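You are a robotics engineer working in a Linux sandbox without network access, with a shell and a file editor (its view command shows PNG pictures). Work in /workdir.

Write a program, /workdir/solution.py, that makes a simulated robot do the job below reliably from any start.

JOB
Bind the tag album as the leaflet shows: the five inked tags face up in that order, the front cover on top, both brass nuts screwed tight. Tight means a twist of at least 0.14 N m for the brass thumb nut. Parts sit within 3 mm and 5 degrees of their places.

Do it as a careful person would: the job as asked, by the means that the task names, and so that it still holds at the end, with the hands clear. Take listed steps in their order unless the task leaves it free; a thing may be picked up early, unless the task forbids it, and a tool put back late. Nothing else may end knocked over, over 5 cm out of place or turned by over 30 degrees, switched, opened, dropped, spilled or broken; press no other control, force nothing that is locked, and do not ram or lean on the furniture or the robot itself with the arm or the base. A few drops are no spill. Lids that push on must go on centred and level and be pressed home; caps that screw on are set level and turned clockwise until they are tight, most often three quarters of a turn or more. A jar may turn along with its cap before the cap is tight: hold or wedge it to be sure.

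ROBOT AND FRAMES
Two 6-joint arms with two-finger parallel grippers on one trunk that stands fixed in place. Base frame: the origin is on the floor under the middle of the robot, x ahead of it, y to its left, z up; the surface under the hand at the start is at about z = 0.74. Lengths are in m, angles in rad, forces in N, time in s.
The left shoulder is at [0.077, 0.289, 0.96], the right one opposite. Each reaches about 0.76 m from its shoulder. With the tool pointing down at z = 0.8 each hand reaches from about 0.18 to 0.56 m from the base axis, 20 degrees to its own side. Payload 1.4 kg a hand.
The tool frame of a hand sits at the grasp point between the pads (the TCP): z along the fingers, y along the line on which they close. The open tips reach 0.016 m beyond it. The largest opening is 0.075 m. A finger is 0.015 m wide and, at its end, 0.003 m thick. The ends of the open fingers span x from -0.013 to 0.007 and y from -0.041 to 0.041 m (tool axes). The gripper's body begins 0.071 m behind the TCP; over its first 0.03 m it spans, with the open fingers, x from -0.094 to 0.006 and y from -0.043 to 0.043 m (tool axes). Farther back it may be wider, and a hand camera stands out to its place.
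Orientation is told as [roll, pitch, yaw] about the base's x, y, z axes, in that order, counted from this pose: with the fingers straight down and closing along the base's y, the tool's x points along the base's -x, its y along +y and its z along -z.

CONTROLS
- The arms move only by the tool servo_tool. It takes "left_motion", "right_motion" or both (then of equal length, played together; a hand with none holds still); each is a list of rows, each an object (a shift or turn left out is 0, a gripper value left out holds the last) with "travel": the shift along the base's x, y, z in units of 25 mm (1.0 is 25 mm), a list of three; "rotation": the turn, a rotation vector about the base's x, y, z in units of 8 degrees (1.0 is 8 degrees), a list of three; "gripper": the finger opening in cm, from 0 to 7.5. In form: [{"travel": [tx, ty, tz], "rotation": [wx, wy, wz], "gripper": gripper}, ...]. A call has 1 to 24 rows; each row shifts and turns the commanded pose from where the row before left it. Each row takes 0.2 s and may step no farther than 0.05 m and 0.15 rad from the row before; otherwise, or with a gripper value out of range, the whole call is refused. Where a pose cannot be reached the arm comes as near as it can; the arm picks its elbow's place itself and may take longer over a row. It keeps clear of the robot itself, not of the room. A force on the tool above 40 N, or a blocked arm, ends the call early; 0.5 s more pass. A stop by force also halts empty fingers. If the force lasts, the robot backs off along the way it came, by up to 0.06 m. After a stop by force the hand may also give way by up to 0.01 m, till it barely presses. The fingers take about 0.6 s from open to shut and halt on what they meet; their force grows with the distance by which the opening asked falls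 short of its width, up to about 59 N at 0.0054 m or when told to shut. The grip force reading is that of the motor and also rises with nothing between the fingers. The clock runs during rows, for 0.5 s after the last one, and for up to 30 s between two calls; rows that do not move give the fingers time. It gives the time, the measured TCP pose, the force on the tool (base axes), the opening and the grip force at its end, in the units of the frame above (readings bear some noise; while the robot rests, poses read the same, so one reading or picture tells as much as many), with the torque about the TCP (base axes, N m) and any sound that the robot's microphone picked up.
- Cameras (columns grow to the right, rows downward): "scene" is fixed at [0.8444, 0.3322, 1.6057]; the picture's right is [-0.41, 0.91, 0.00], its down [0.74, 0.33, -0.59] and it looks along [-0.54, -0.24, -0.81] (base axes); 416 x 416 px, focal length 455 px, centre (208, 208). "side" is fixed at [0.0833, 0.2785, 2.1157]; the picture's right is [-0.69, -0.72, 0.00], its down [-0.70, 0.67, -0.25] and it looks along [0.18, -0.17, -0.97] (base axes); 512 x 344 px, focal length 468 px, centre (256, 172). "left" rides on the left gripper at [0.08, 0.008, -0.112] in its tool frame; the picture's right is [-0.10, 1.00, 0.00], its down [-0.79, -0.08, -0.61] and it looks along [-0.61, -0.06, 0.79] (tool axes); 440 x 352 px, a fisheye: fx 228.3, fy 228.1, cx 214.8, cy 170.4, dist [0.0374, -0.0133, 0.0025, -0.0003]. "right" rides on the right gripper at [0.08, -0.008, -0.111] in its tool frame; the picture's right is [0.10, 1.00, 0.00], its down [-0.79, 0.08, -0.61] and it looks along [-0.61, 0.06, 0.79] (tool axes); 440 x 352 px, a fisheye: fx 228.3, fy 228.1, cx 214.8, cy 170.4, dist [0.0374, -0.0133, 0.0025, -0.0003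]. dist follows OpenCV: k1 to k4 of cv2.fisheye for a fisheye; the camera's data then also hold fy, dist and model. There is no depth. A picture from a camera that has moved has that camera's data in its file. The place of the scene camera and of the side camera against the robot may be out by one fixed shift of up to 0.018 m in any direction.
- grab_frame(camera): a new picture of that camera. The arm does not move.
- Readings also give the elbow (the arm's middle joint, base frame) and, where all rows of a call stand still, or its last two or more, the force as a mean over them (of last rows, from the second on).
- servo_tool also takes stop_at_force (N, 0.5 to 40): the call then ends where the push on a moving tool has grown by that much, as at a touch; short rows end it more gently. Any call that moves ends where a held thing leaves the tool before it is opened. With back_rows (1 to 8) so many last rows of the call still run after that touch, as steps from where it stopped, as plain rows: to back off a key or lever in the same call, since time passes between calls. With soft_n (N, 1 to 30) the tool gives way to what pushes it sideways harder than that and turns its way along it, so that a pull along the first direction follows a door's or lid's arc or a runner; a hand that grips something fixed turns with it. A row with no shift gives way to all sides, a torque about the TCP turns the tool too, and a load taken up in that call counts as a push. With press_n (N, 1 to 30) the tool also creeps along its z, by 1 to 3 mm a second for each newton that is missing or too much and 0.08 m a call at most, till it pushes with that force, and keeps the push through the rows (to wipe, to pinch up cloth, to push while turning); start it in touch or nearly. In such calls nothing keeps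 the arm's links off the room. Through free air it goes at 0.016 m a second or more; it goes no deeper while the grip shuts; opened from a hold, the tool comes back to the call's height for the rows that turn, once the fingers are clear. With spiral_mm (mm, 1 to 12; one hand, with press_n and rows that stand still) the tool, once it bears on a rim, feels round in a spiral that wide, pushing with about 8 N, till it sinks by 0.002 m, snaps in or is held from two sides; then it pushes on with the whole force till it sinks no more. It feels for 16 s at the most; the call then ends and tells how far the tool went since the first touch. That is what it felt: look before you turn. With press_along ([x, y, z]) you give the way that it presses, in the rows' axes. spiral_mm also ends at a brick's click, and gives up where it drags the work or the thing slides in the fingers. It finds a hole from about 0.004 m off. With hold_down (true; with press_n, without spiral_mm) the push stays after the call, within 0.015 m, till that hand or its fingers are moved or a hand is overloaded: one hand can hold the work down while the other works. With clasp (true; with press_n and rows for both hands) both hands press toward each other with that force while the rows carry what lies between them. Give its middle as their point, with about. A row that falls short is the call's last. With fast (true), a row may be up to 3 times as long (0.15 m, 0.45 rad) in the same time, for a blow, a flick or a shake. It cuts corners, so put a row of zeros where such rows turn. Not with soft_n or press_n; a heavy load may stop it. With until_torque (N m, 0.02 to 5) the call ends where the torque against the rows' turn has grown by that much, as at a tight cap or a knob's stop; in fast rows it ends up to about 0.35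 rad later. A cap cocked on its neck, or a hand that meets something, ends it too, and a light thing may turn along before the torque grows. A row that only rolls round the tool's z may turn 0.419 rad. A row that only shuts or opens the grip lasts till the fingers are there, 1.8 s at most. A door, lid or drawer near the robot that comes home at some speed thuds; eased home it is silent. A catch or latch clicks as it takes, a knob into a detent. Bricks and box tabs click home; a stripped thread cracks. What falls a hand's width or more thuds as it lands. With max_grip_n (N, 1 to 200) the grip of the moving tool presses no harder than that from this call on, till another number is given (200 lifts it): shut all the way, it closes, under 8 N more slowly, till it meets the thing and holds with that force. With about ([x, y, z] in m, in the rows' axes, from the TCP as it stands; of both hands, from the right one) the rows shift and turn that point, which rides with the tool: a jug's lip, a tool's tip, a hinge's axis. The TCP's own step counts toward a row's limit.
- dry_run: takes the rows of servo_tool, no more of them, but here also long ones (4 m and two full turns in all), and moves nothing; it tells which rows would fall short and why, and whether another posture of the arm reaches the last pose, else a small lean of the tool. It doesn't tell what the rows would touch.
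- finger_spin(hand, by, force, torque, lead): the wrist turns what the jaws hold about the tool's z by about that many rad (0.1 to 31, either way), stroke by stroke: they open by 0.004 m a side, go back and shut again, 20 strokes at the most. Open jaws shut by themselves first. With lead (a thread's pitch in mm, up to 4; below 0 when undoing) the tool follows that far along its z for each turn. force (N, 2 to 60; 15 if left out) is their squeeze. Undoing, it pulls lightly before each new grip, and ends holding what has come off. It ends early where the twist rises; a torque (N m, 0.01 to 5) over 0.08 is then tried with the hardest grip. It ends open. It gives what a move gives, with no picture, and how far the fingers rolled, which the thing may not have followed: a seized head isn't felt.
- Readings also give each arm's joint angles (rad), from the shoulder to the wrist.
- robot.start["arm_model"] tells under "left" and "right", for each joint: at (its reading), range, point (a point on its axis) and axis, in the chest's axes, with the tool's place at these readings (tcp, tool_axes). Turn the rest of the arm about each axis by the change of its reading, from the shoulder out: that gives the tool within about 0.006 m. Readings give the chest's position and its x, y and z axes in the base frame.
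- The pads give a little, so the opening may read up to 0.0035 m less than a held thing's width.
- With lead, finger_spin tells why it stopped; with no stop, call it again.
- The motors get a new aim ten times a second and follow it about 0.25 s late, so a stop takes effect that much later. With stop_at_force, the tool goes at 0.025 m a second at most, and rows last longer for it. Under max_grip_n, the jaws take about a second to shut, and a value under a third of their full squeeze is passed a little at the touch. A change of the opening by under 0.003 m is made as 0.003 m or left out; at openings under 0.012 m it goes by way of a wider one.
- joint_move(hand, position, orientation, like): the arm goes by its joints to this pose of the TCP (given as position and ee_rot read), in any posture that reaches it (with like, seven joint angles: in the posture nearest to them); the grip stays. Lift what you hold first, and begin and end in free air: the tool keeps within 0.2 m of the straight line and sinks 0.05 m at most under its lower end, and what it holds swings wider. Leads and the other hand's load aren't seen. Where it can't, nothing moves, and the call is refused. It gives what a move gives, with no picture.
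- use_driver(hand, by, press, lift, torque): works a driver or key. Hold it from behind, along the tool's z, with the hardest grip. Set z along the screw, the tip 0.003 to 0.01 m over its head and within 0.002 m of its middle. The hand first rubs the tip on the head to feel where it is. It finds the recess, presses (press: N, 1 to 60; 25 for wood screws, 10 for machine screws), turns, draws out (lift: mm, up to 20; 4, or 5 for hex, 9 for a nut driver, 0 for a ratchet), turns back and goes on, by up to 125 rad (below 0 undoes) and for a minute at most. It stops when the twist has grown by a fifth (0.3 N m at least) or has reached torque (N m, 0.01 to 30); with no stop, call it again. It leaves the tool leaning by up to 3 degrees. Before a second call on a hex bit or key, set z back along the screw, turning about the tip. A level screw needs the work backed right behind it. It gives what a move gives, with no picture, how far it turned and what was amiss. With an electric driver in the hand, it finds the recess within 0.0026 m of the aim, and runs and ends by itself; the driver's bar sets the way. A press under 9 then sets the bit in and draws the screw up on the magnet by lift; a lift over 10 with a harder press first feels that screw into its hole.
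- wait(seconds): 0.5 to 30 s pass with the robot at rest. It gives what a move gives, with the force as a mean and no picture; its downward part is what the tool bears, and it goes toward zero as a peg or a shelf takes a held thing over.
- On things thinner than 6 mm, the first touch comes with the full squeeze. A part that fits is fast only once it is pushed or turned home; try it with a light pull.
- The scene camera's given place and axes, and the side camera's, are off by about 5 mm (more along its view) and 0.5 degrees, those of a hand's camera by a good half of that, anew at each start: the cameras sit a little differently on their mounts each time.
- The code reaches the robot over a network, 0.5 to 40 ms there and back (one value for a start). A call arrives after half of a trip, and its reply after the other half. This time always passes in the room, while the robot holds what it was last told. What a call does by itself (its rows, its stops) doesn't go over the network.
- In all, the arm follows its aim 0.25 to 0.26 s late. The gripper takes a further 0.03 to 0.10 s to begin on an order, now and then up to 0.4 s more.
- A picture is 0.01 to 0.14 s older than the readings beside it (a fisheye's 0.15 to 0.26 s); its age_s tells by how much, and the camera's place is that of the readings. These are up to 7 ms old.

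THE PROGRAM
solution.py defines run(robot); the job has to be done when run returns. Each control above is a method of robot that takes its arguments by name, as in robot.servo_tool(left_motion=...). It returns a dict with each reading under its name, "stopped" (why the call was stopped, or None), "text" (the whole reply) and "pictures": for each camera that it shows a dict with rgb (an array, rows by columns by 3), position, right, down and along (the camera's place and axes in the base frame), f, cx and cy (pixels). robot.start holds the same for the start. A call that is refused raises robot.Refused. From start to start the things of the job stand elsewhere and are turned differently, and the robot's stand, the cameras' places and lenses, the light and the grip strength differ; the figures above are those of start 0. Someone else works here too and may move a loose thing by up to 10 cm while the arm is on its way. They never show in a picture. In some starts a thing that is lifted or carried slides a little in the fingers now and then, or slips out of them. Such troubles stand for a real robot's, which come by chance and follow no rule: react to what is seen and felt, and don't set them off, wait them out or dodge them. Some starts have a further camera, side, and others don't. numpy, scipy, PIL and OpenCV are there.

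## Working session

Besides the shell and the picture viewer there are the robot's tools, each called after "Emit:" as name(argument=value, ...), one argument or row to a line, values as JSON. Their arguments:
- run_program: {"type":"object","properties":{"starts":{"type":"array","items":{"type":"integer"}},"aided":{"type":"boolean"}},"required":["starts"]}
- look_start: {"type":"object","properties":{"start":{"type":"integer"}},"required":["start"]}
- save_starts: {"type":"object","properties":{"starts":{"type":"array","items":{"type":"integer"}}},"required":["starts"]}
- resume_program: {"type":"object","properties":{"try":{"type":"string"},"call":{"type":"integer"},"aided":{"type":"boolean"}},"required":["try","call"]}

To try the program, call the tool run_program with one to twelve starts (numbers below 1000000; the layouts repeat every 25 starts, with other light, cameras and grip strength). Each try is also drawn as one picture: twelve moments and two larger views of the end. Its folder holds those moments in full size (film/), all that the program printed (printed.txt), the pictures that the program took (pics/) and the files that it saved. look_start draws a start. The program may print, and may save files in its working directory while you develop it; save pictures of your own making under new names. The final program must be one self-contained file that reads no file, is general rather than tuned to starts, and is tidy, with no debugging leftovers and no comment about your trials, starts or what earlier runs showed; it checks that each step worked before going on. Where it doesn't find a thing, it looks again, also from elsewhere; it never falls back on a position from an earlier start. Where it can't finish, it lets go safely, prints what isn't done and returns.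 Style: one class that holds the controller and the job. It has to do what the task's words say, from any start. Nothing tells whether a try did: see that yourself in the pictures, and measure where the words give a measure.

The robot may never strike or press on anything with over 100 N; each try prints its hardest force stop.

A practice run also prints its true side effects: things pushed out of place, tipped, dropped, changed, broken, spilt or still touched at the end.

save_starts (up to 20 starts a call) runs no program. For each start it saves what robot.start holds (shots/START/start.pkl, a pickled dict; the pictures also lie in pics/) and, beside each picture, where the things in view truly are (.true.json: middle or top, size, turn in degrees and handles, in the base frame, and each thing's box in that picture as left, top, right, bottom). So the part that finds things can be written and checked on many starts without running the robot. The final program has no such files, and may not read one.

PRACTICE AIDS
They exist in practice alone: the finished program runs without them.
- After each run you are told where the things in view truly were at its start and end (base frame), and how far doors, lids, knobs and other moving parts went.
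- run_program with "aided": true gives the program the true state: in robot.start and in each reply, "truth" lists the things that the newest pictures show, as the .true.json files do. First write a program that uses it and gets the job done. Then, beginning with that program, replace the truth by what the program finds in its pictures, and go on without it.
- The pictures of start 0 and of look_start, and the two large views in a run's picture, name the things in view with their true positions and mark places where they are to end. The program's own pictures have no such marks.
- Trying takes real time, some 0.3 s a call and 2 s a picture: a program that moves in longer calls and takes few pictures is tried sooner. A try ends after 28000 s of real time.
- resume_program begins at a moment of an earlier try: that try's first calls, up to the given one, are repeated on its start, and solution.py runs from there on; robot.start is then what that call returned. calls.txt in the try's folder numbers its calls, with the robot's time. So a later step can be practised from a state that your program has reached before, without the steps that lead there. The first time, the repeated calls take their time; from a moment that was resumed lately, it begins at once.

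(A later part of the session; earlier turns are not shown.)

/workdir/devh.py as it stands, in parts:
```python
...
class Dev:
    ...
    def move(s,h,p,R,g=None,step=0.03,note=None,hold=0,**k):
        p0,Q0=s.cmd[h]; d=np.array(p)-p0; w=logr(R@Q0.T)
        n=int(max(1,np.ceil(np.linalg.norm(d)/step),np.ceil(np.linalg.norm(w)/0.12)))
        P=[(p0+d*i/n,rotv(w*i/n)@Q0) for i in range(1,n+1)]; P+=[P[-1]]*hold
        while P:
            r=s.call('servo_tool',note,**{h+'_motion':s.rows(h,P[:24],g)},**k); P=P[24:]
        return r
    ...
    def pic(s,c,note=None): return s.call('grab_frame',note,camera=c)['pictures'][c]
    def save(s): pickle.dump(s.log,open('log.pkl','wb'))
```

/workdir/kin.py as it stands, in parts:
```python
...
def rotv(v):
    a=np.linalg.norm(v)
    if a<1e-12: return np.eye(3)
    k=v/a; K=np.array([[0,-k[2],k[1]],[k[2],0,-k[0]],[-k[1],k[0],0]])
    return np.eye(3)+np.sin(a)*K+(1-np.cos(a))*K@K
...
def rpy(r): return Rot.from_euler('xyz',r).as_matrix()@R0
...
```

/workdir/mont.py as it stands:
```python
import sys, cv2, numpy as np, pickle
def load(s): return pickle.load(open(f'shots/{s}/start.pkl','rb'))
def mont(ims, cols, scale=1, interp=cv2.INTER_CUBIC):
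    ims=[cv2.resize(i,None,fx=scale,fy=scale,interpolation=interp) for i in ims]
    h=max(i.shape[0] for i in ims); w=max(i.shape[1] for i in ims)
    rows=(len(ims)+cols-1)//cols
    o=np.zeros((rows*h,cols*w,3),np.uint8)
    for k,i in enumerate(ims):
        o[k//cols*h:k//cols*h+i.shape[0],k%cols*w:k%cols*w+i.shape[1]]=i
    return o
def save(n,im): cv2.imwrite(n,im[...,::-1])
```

View /workdir/v/a.png

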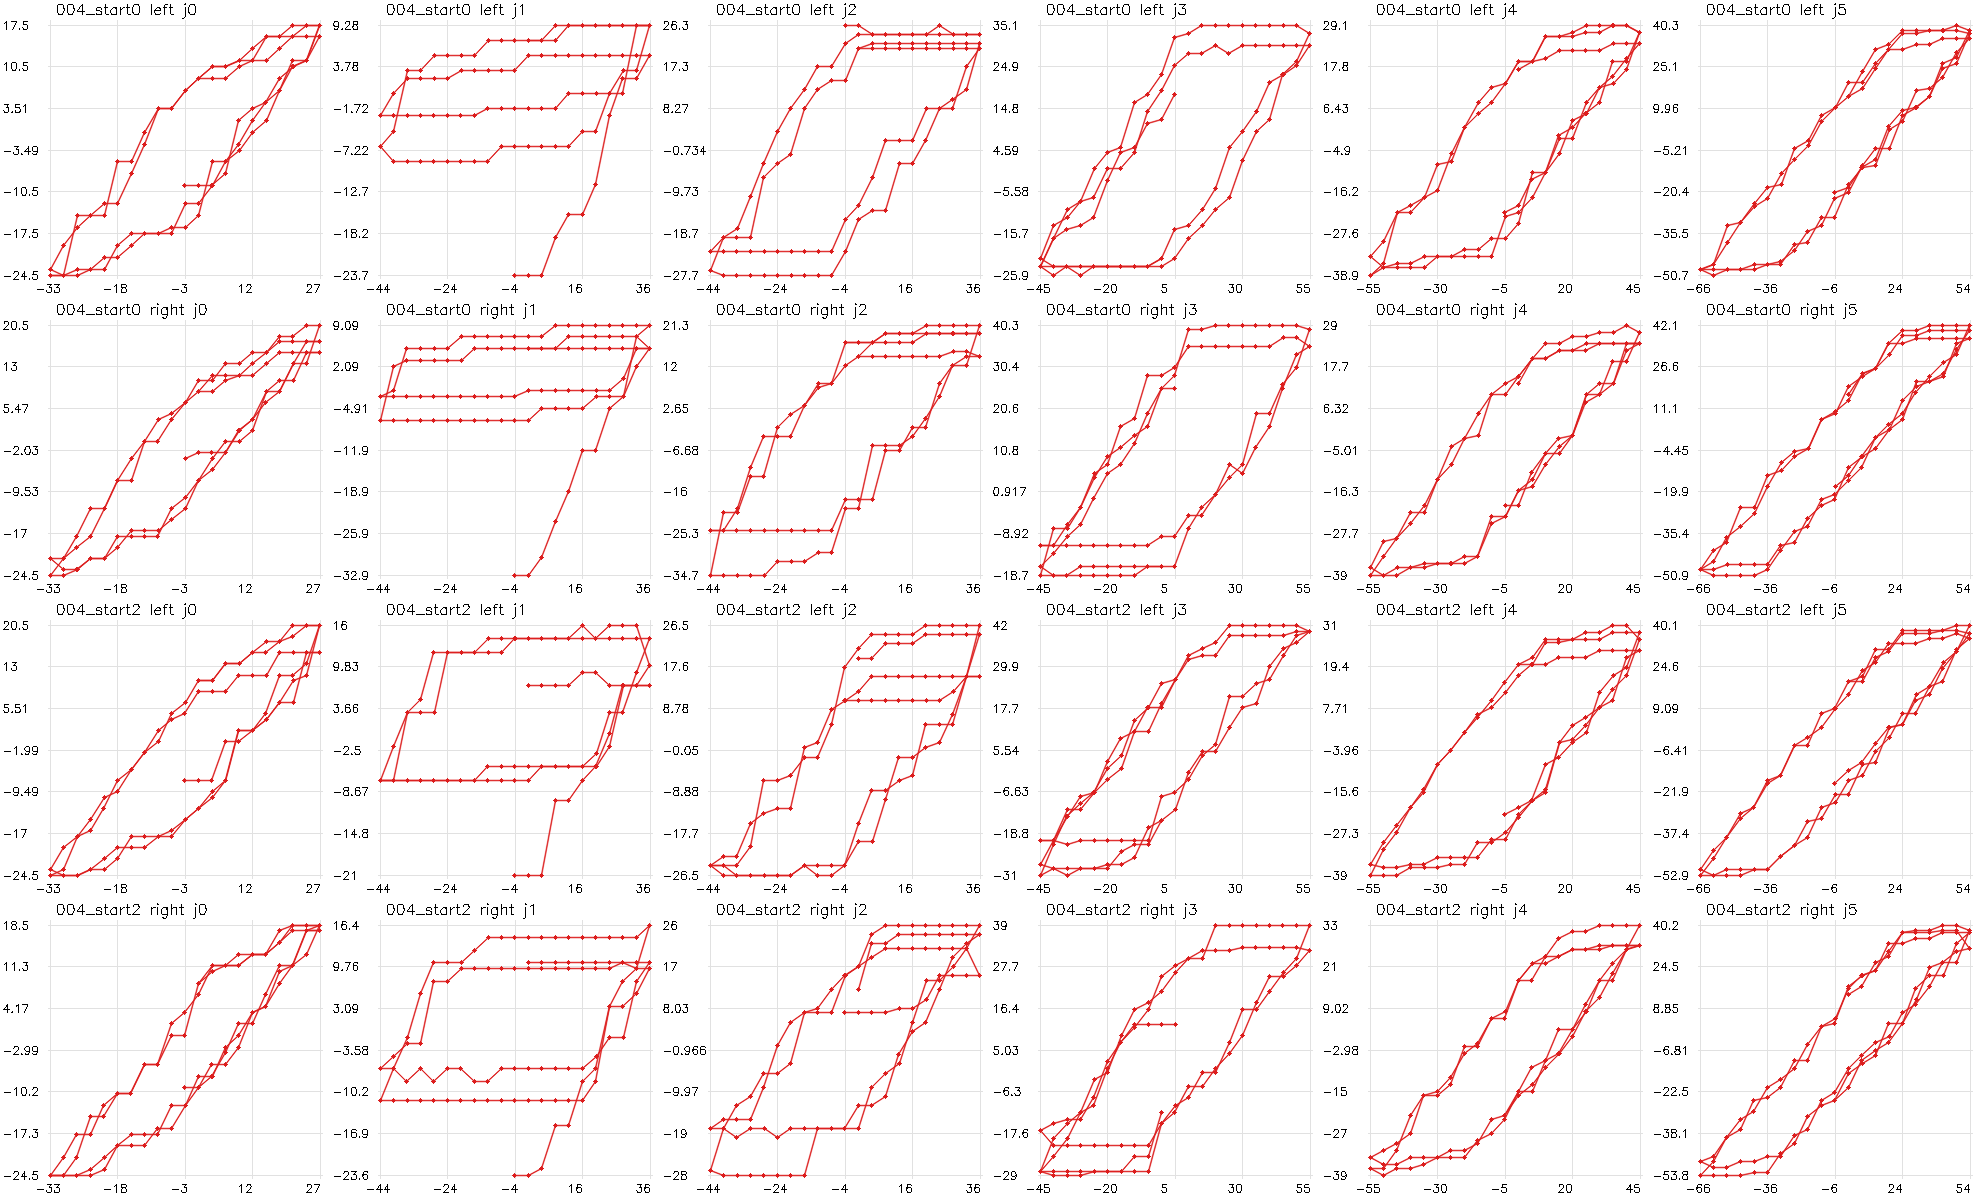

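```bash
cd /workdir; cat > exp3.py <<'EOF'
def run(robot):
    d=Dev(robot)
    h='right'
    d.move('left',[0.3,0.35,0.97],rpy([0,0,0]))
    def look(cam,yaw,pitch):
        R=rpy([0,-np.radians(pitch),np.radians(yaw)])
        p=np.array(cam)-R@np.array([0.08,-0.008,-0.111])
        d.move(h,p,R,hold=2); d.pic(h)
    look([0.36,-0.08,0.92],25,30)
    look([0.36,-0.08,0.85],25,35)
    look([0.39,-0.06,0.83],25,35)
    look([0.42,-0.05,0.83],25,30)
    look([0.43,-0.12,0.82],75,40)
    look([0.45,-0.10,0.81],75,45)
    look([0.43,-0.12,0.90],75,30)
    look([0.29,-0.22,0.90],-11,0)
    look([0.31,-0.23,0.87],-11,15)
    look([0.28,-0.22,0.84],-11,30)
    look([0.31,-0.14,0.87],-11,15)
    look([0.28,-0.13,0.84],-11,30)
    look([0.26,-0.18,0.80],-11,50)
    look([0.40,-0.21,0.82],-11,40)
    look([0.42,-0.21,0.84],-11,30)
    d.save()
EOF
cat kin.py devh.py exp3.py > solution.py
```

```text
(no output)
```

Emit:
run_program(
  starts=[0],
)

```text
start 0: the program ran to its end; ended at 30 s after 31 calls; force stops 0; side effects: none; picture: runs/005_start0/film.png
truly, at the start (base frame, m): album back middle [0.459, -0.012, 0.755], turned 113.0 degrees; blue album tag middle [0.346, 0.252, 0.757], turned -86.0 degrees; green album tag middle [0.483, 0.263, 0.757], turned -86.0 degrees; yellow album tag middle [0.352, 0.167, 0.757], turned -86.0 degrees; orange album tag middle [0.339, 0.338, 0.757], turned -86.0 degrees; pink album tag middle [0.363, -0.149, 0.757], turned -101.0 degrees; album front cover middle [0.347, -0.234, 0.758], turned -101.0 degrees; brass thumb nut middle [0.49, -0.189, 0.754], turned 150.0 degrees; brass thumb nut middle [0.458, -0.246, 0.754], turned 79.0 degrees; album tag board middle [0.407, 0.257, 0.748], turned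 -86.0 degrees; album cover board middle [0.407, -0.246, 0.748], turned -101.0 degrees; album leaflet middle [0.725, 0.075, 0.873], turned -94.0 degrees
truly, at the end (base frame, m): album back middle [0.447, 0.003, 0.755], turned 127.0 degrees; blue album tag middle [0.346, 0.252, 0.757], turned -86.0 degrees; green album tag middle [0.483, 0.263, 0.757], turned -86.0 degrees; yellow album tag middle [0.352, 0.167, 0.757], turned -86.0 degrees; orange album tag middle [0.339, 0.338, 0.757], turned -86.0 degrees; pink album tag middle [0.352, -0.166, 0.757], turned -122.0 degrees; album front cover middle [0.347, -0.265, 0.757], turned -95.0 degrees; brass thumb nut middle [0.489, -0.194, 0.754], turned 150.0 degrees; brass thumb nut middle [0.457, -0.251, 0.754], turned 79.0 degrees; album cover board middle [0.406, -0.251, 0.748], turned -101.0 degrees; album tag board middle [0.407, 0.257, 0.748], turned -86.0 degrees; album leaflet middle [0.725, 0.075, 0.873], turned -94.0 degrees
```

```bash
cd /workdir; python3 -c "
import pickle
from mont import *
L=pickle.load(open('runs/005_start0/log.pkl','rb'))
ims=[]
for n,k,r,m in L[1:]:
    for c,p in r.get('pictures',{}).items(): ims.append(p['rgb'][:230]); print(p['position'],last['right_position'],last['right_ee_rot'],last['right_wrist_force'])
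    if n=='servo_tool': last=r
save('v/a.png',mont(ims,3,1.5))
"
```

```text
[ 0.3523 -0.0887  0.9267] [0.4604, -0.027, 0.8669] [0.005, -0.496, 0.45] [-3.9, -3.9, 0.5]
[ 0.3615 -0.083   0.8582] [0.4754, -0.0197, 0.813] [0.011, -0.609, 0.438] [1.5, 0.6, 1.1]
[ 0.3897 -0.0629  0.8367] [0.5045, 0.0011, 0.7946] [0.016, -0.632, 0.437] [-5.0, -4.0, 0.5]
[ 0.4188 -0.0469  0.8368] [0.5313, 0.0149, 0.7858] [0.003, -0.563, 0.436] [-6.0, -3.6, 1.0]
[ 0.4239 -0.1212  0.8093] [0.4521, 0.0079, 0.7703] [0.029, -0.658, 1.272] [4.6, 1.7, -2.7]
[ 0.4423 -0.104   0.8146] [0.4695, 0.0289, 0.7892] [-0.007, -0.759, 1.32] [-3.4, -1.6, 1.5]
[ 0.4277 -0.1249  0.8824] [0.4523, -0.0015, 0.8256] [0.04, -0.516, 1.277] [-1.3, -1.5, -1.3]
[ 0.2936 -0.2188  0.8941] [0.3746, -0.2227, 0.7832] [0.016, -0.002, -0.174] [2.1, 1.1, -0.4]
[ 0.3072 -0.2255  0.8677] [0.4089, -0.2365, 0.776] [0.005, -0.213, -0.196] [3.4, 1.4, -2.8]
[ 0.2773 -0.2229  0.8388] [0.3988, -0.2366, 0.7763] [-0.011, -0.473, -0.173] [2.9, 1.0, -1.8]
[ 0.3115 -0.1435  0.8726] [0.4203, -0.1551, 0.7893] [0.002, -0.293, -0.187] [-3.3, -1.8, 0.0]
[ 0.2786 -0.1339  0.8378] [0.4006, -0.149, 0.7759] [-0.023, -0.48, -0.173] [3.7, 1.7, -1.5]
[ 0.2536 -0.1778  0.7968] [0.3896, -0.1941, 0.7805] [-0.014, -0.827, -0.171] [1.3, 1.1, -2.6]
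[ 0.4003 -0.2088  0.8246] [0.5337, -0.228, 0.7954] [0.014, -0.731, -0.215] [-4.3, -0.6, 0.8]
[ 0.4192 -0.2091  0.8448] [0.5456, -0.2249, 0.7924] [0.0, -0.555, -0.19] [-5.5, -0.8, 0.9]
```

View /workdir/v/a.png

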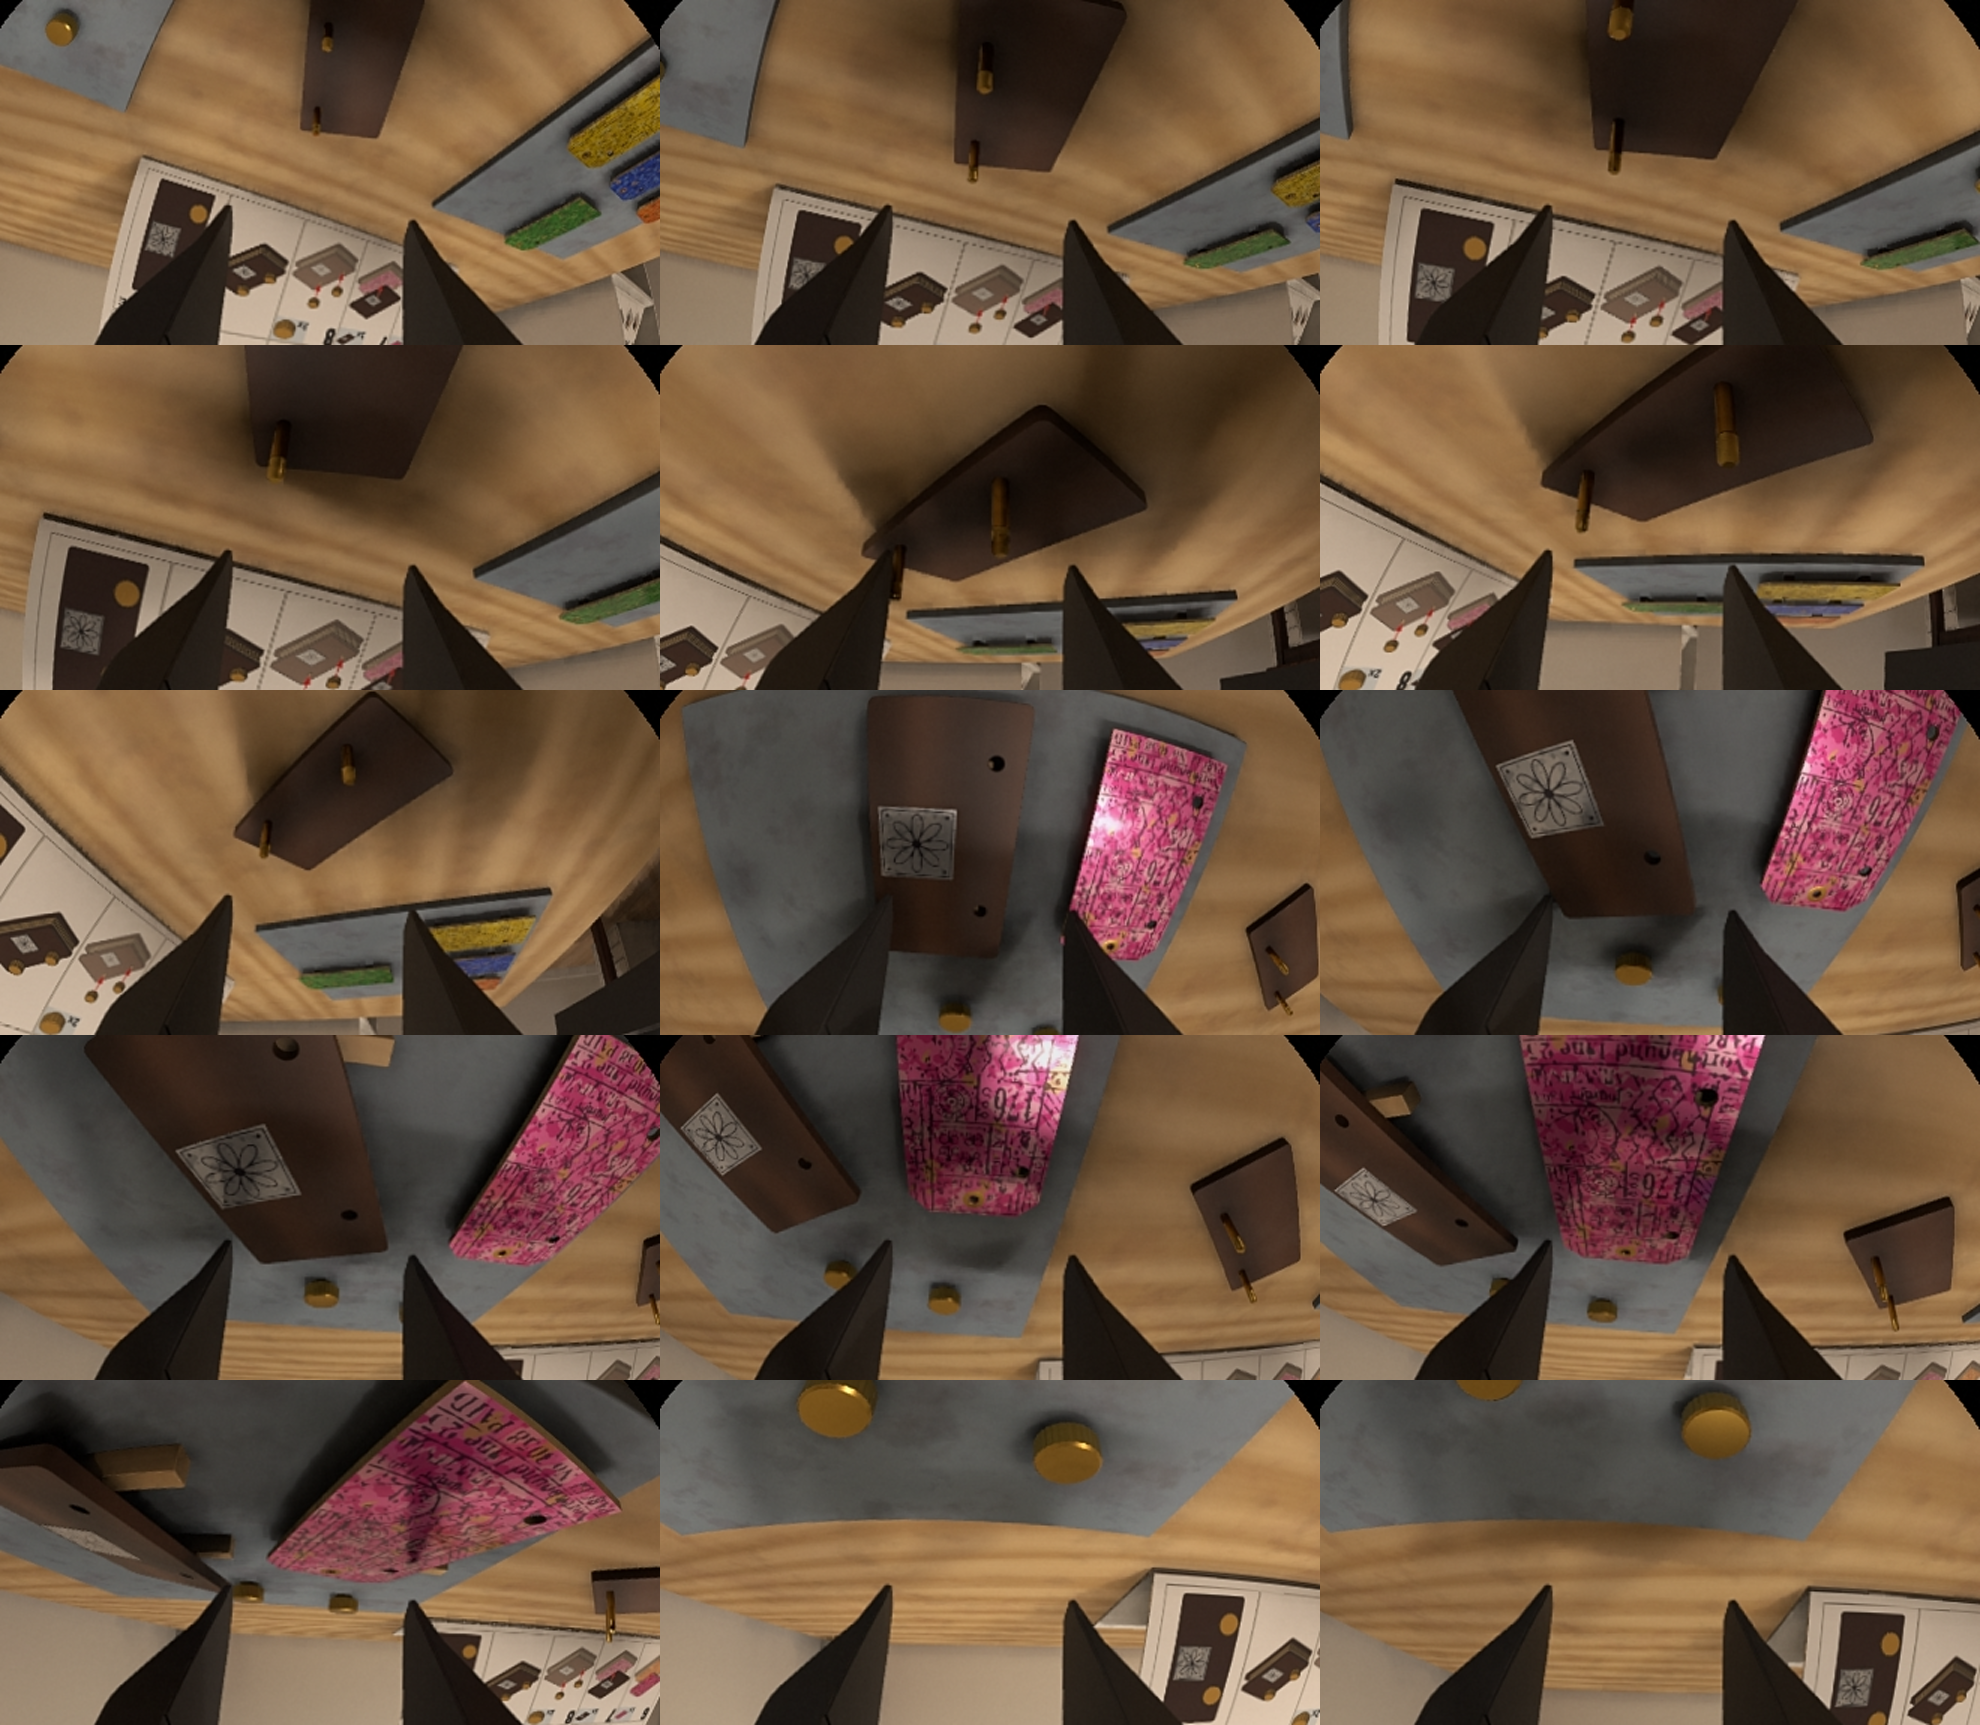

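View /workdir/runs/005_start0/film.png

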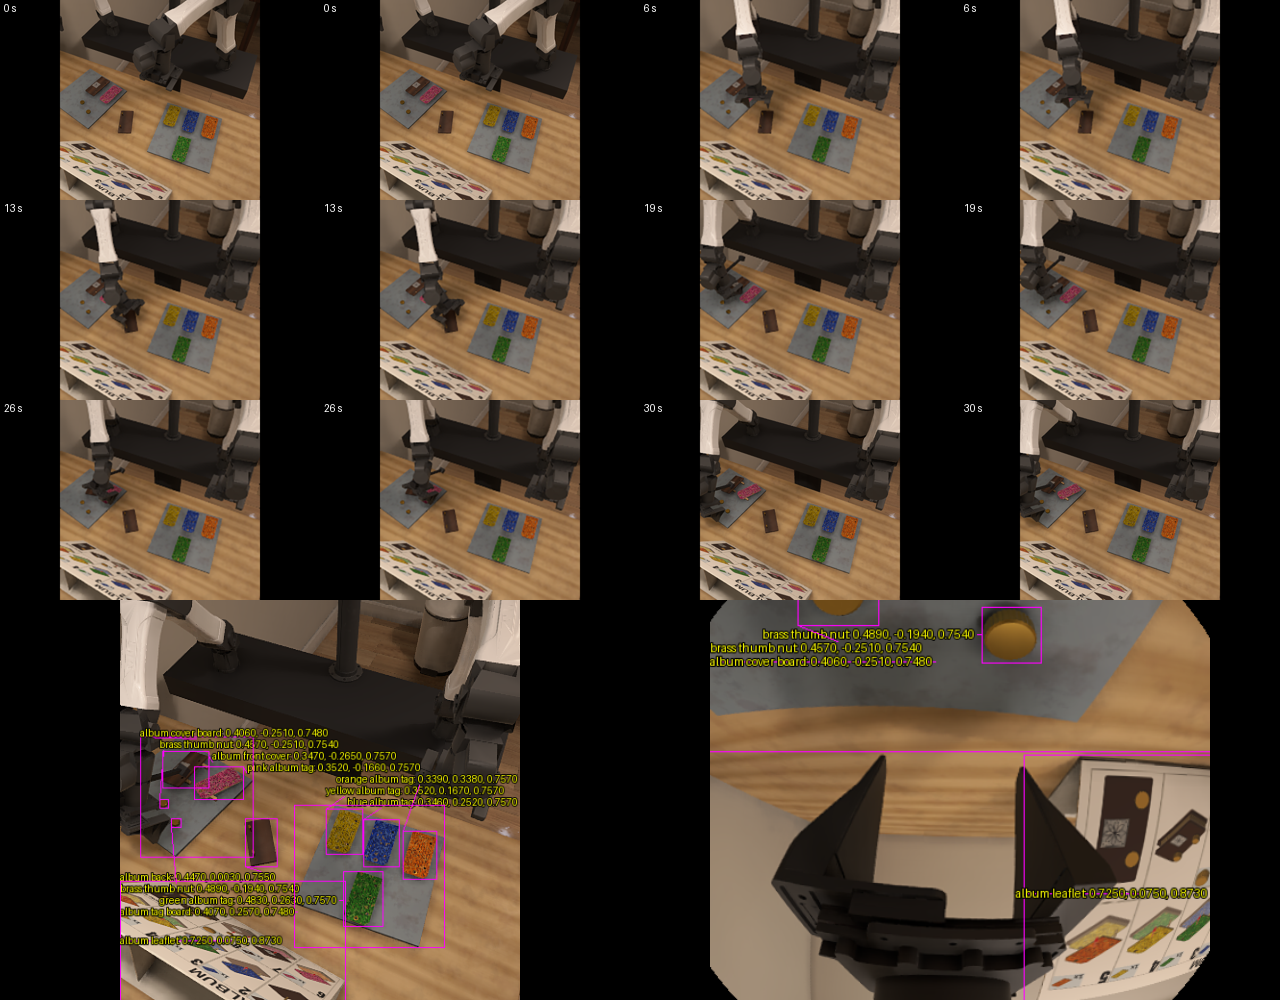

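```bash
cd /workdir; python3 -c "
import pickle
from mont import *
L=pickle.load(open('runs/005_start0/log.pkl','rb'))
ims=[p['rgb'] for n,k,r,m in L[1:] for c,p in r.get('pictures',{}).items()]
g=lambda i:(255*(i/255.)**0.65).astype(np.uint8)
save('v/a.png',mont([g(ims[5][0:135,130:390]),g(ims[1][0:135,130:390])],1,6))
save('v/b.png',mont([g(ims[7][0:190,120:400])],1,6))
"
```

```text
(no output)
```

View /workdir/v/a.png

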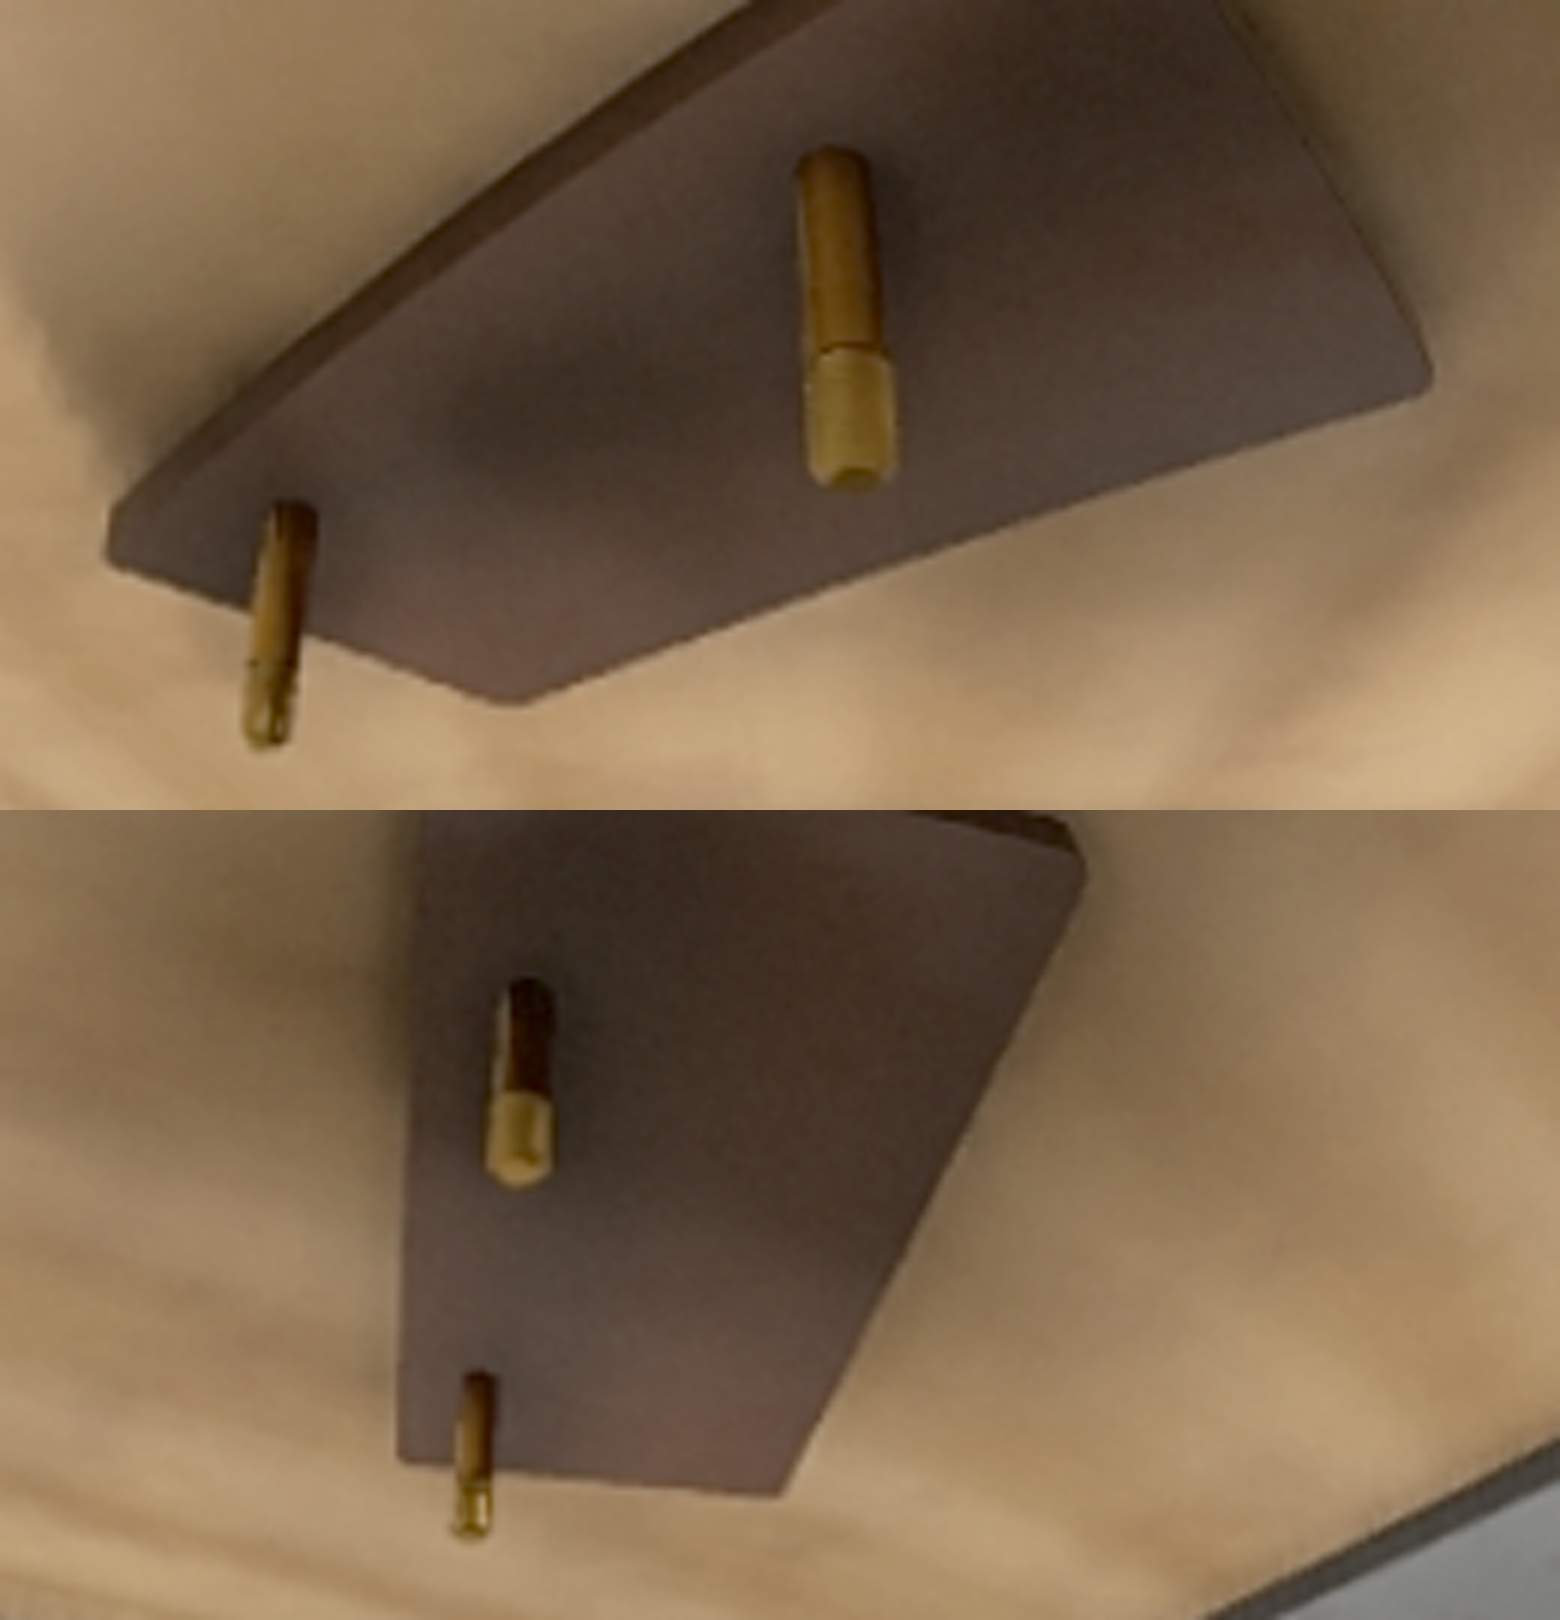

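View /workdir/v/b.png

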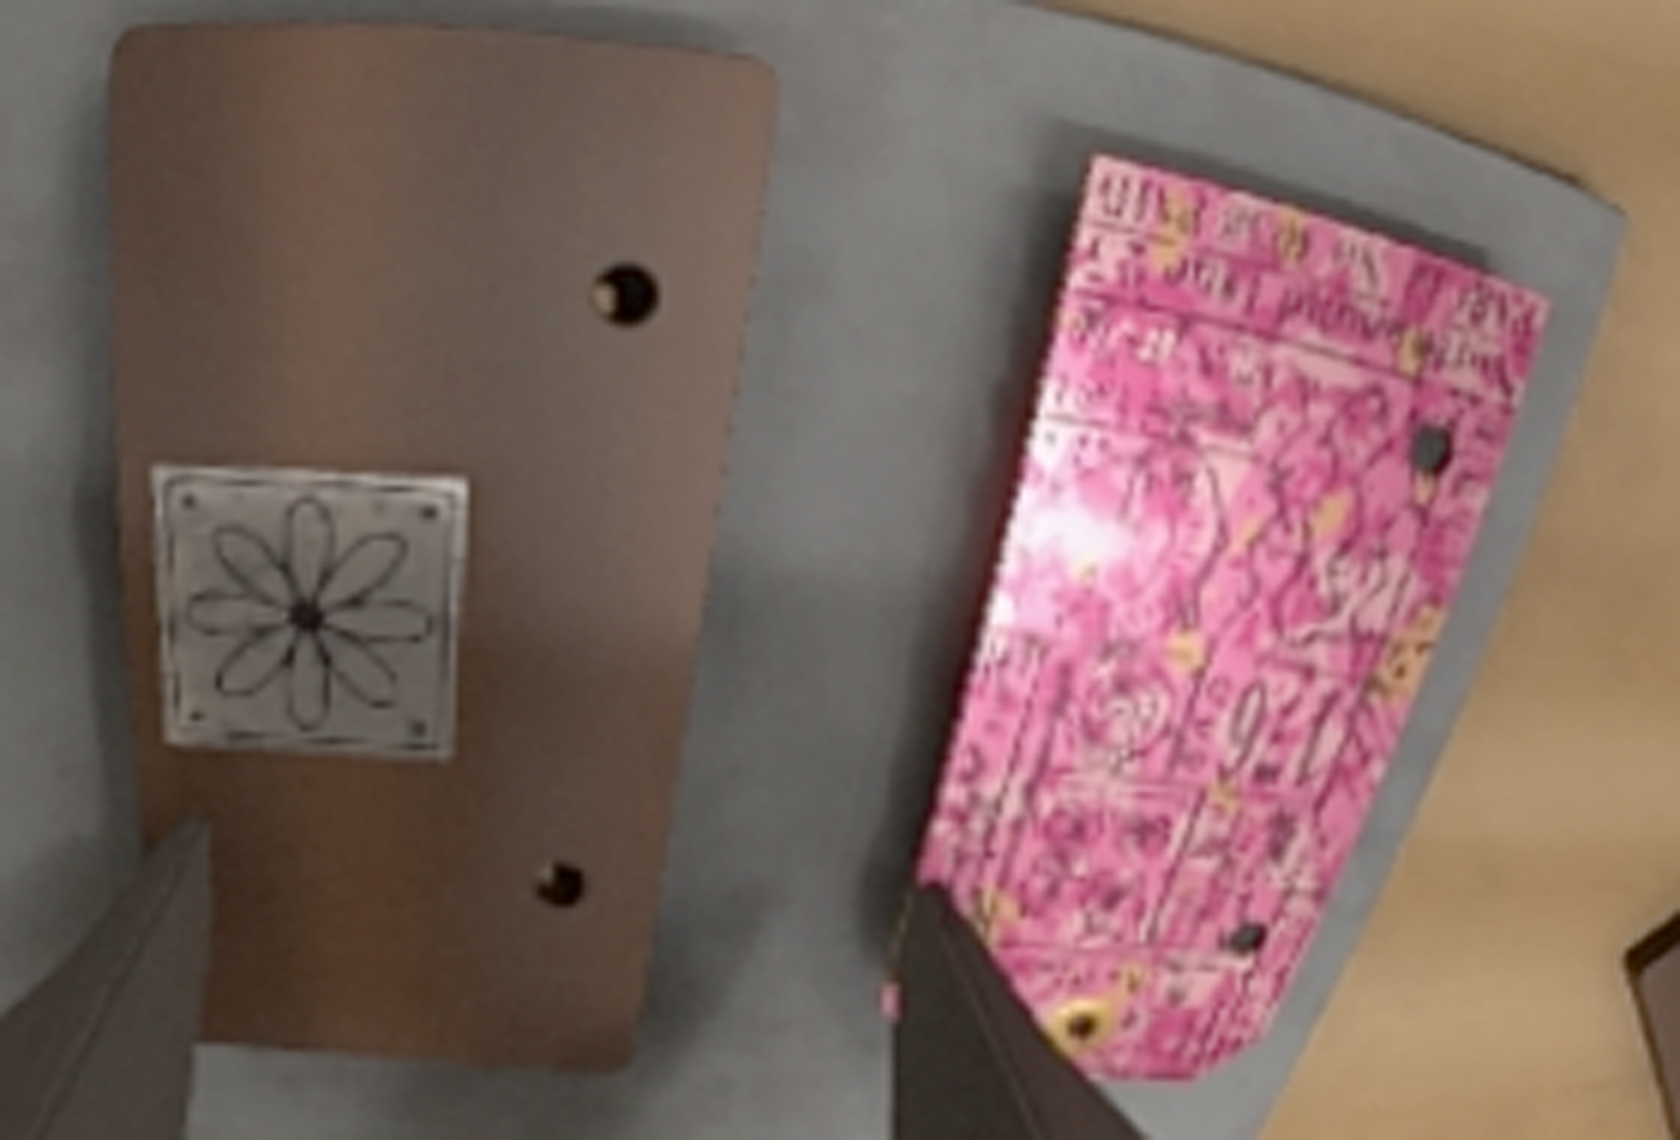

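```bash
cd /workdir; cat > m1.py <<'EOF'
from kin import *; from cam import *; from mont import *
from scipy.optimize import least_squares
from scipy.ndimage import map_coordinates
np.set_printoptions(precision=4,suppress=True,linewidth=200)
L=pickle.load(open('runs/005_start0/log.pkl','rb'))
P=[p for n,k,r,m in L[1:] for c,p in r.get('pictures',{}).items()]
def px(x,y,ox,oy,s=6): return [(x+.5)/s-.5+ox,(y+.5)/s-.5+oy]
def pnp(c,X,uv,R,t):
    f=lambda v:(c.pix(X@(rotv(v[:3])@R).T+t+v[3:])-uv).ravel()
    r=least_squares(f,np.zeros(6)); print('res',np.abs(r.fun).max()); return rotv(r.x[:3])@R,t+r.x[3:]
def rect(c,R,t,z=0,res=0.0001,hx=0.065,hy=0.036):
    X,Y=np.meshgrid(np.arange(-hx,hx,res),np.arange(hy,-hy,-res)); uv=c.pix(np.dstack([X,Y,X*0+z])@R.T+t).astype(np.float32)
    im=cv2.remap((255*(c.rgb/255.)**.7).astype(np.uint8),uv[...,0],uv[...,1],cv2.INTER_CUBIC)
    for x in np.arange(-60,61,10): im[::6,int(round((x/1000+hx)/res))]=(0,255,255)
    for y in np.arange(-30,31,10): im[int(round((hy-y/1000)/res)),::6]=(0,255,255)
    return im
def refine(c,R,t,edges,feat):
    for it in range(6):
        X=[];U=[];N=[]
        for a,b in edges:
            a=np.array(a);b=np.array(b); p=a+(b-a)*np.linspace(0,1,40)[:,None]
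            u=c.pix(p@R.T+t); d=c.pix((p+(b-a)*.01)@R.T+t)-u; n=d[:,::-1]*[1,-1]; n/=np.linalg.norm(n,axis=1)[:,None]
            s=np.arange(-3,3.01,.1); S=u[:,None]+n[:,None]*s[:,None]
            g=sum(np.gradient(map_coordinates(f,[S[...,1],S[...,0]],order=3),axis=1)**2 for f in feat)
            X.append(p);N.append(n);U.append(u+n*s[g.argmax(1)][:,None])
        X,U,N=map(np.vstack,(X,U,N))
        r=least_squares(lambda v:((c.pix(X@(rotv(v[:3])@R).T+t+v[3:])-U)*N).sum(1),np.zeros(6),loss='cauchy',f_scale=.3)
        R,t=rotv(r.x[:3])@R,t+r.x[3:]
    print('med res',np.median(np.abs(r.fun))); return R,t
c=Cam(P[7]); F=[cv2.GaussianBlur(c.rgb[...,i].astype(float),(0,0),.6) for i in range(3)]
R=c.R.T@rotv(np.array([0,0,-.19])); t=c.R.T@(np.array([.347,-.234,.76])-c.t)
X=np.array([[-57,-29,0],[-57,29,0],[57,29,0],[57,-29,0]])/1000
uv=np.array([px(108,22,120,0),px(780,58,120,0),px(632,1078,120,0),px(150,1040,120,0)])
R1,t1=pnp(c,X,uv,R,t)
R1,t1=refine(c,R1,t1,[([-.057,-.025,0],[-.057,.025,0]),([-.053,.029,0],[.053,.029,0]),([.057,-.02,0],[.057,.025,0]),([-.053,-.029,0],[.02,-.029,0])],[F[0]-F[2],F[1]*.5])
print(Rot.from_matrix(c.R@R1).as_euler('xyz',degrees=True),c.R@t1+c.t)
im1=rect(c,R1,t1)
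X=np.array([[-54,-27,0],[-54,27,0],[46,27,0],[54,19,0],[46,-27,0]])/1000
uv=np.array([px(1095,152,120,0),px(1550,295,120,0),px(1265,1040,120,0),px(1192,1082,120,0),px(878,1000,120,0)])
R2,t2=pnp(c,X,uv,R,t)
R2,t2=refine(c,R2,t2,[([-.054,-.025,0],[-.054,.025,0]),([-.053,.027,0],[.043,.027,0]),([.054,.003,0],[.054,.016,0]),([-.053,-.027,0],[.02,-.027,0])],[F[0]-F[1]])
print(Rot.from_matrix(c.R@R2).as_euler('xyz',degrees=True),c.R@t2+c.t)
save('v/a.png',np.vstack([im1,rect(c,R2,t2)]))
# back: multi-parameter fit from picks
c=Cam(P[5]); R=c.R.T@rotv(np.array([0,0,np.radians(37+180)])); t=c.R.T@(np.array([.447,.003,.745])-c.t)
X=np.array([[-57,29,0],[-57,-29,0],[57,-29,0]])/1000
EOF
python3 m1.py
```

```text
res 1.1731202053485106
med res 0.15015528270582507
[ 1.0941  1.1892 -9.8018] [ 0.3419 -0.2366  0.7655]
res 0.8195650179505378
med res 0.10499082731090492
[ 1.6596  1.1578 -9.6687] [ 0.356  -0.1519  0.7645]
```

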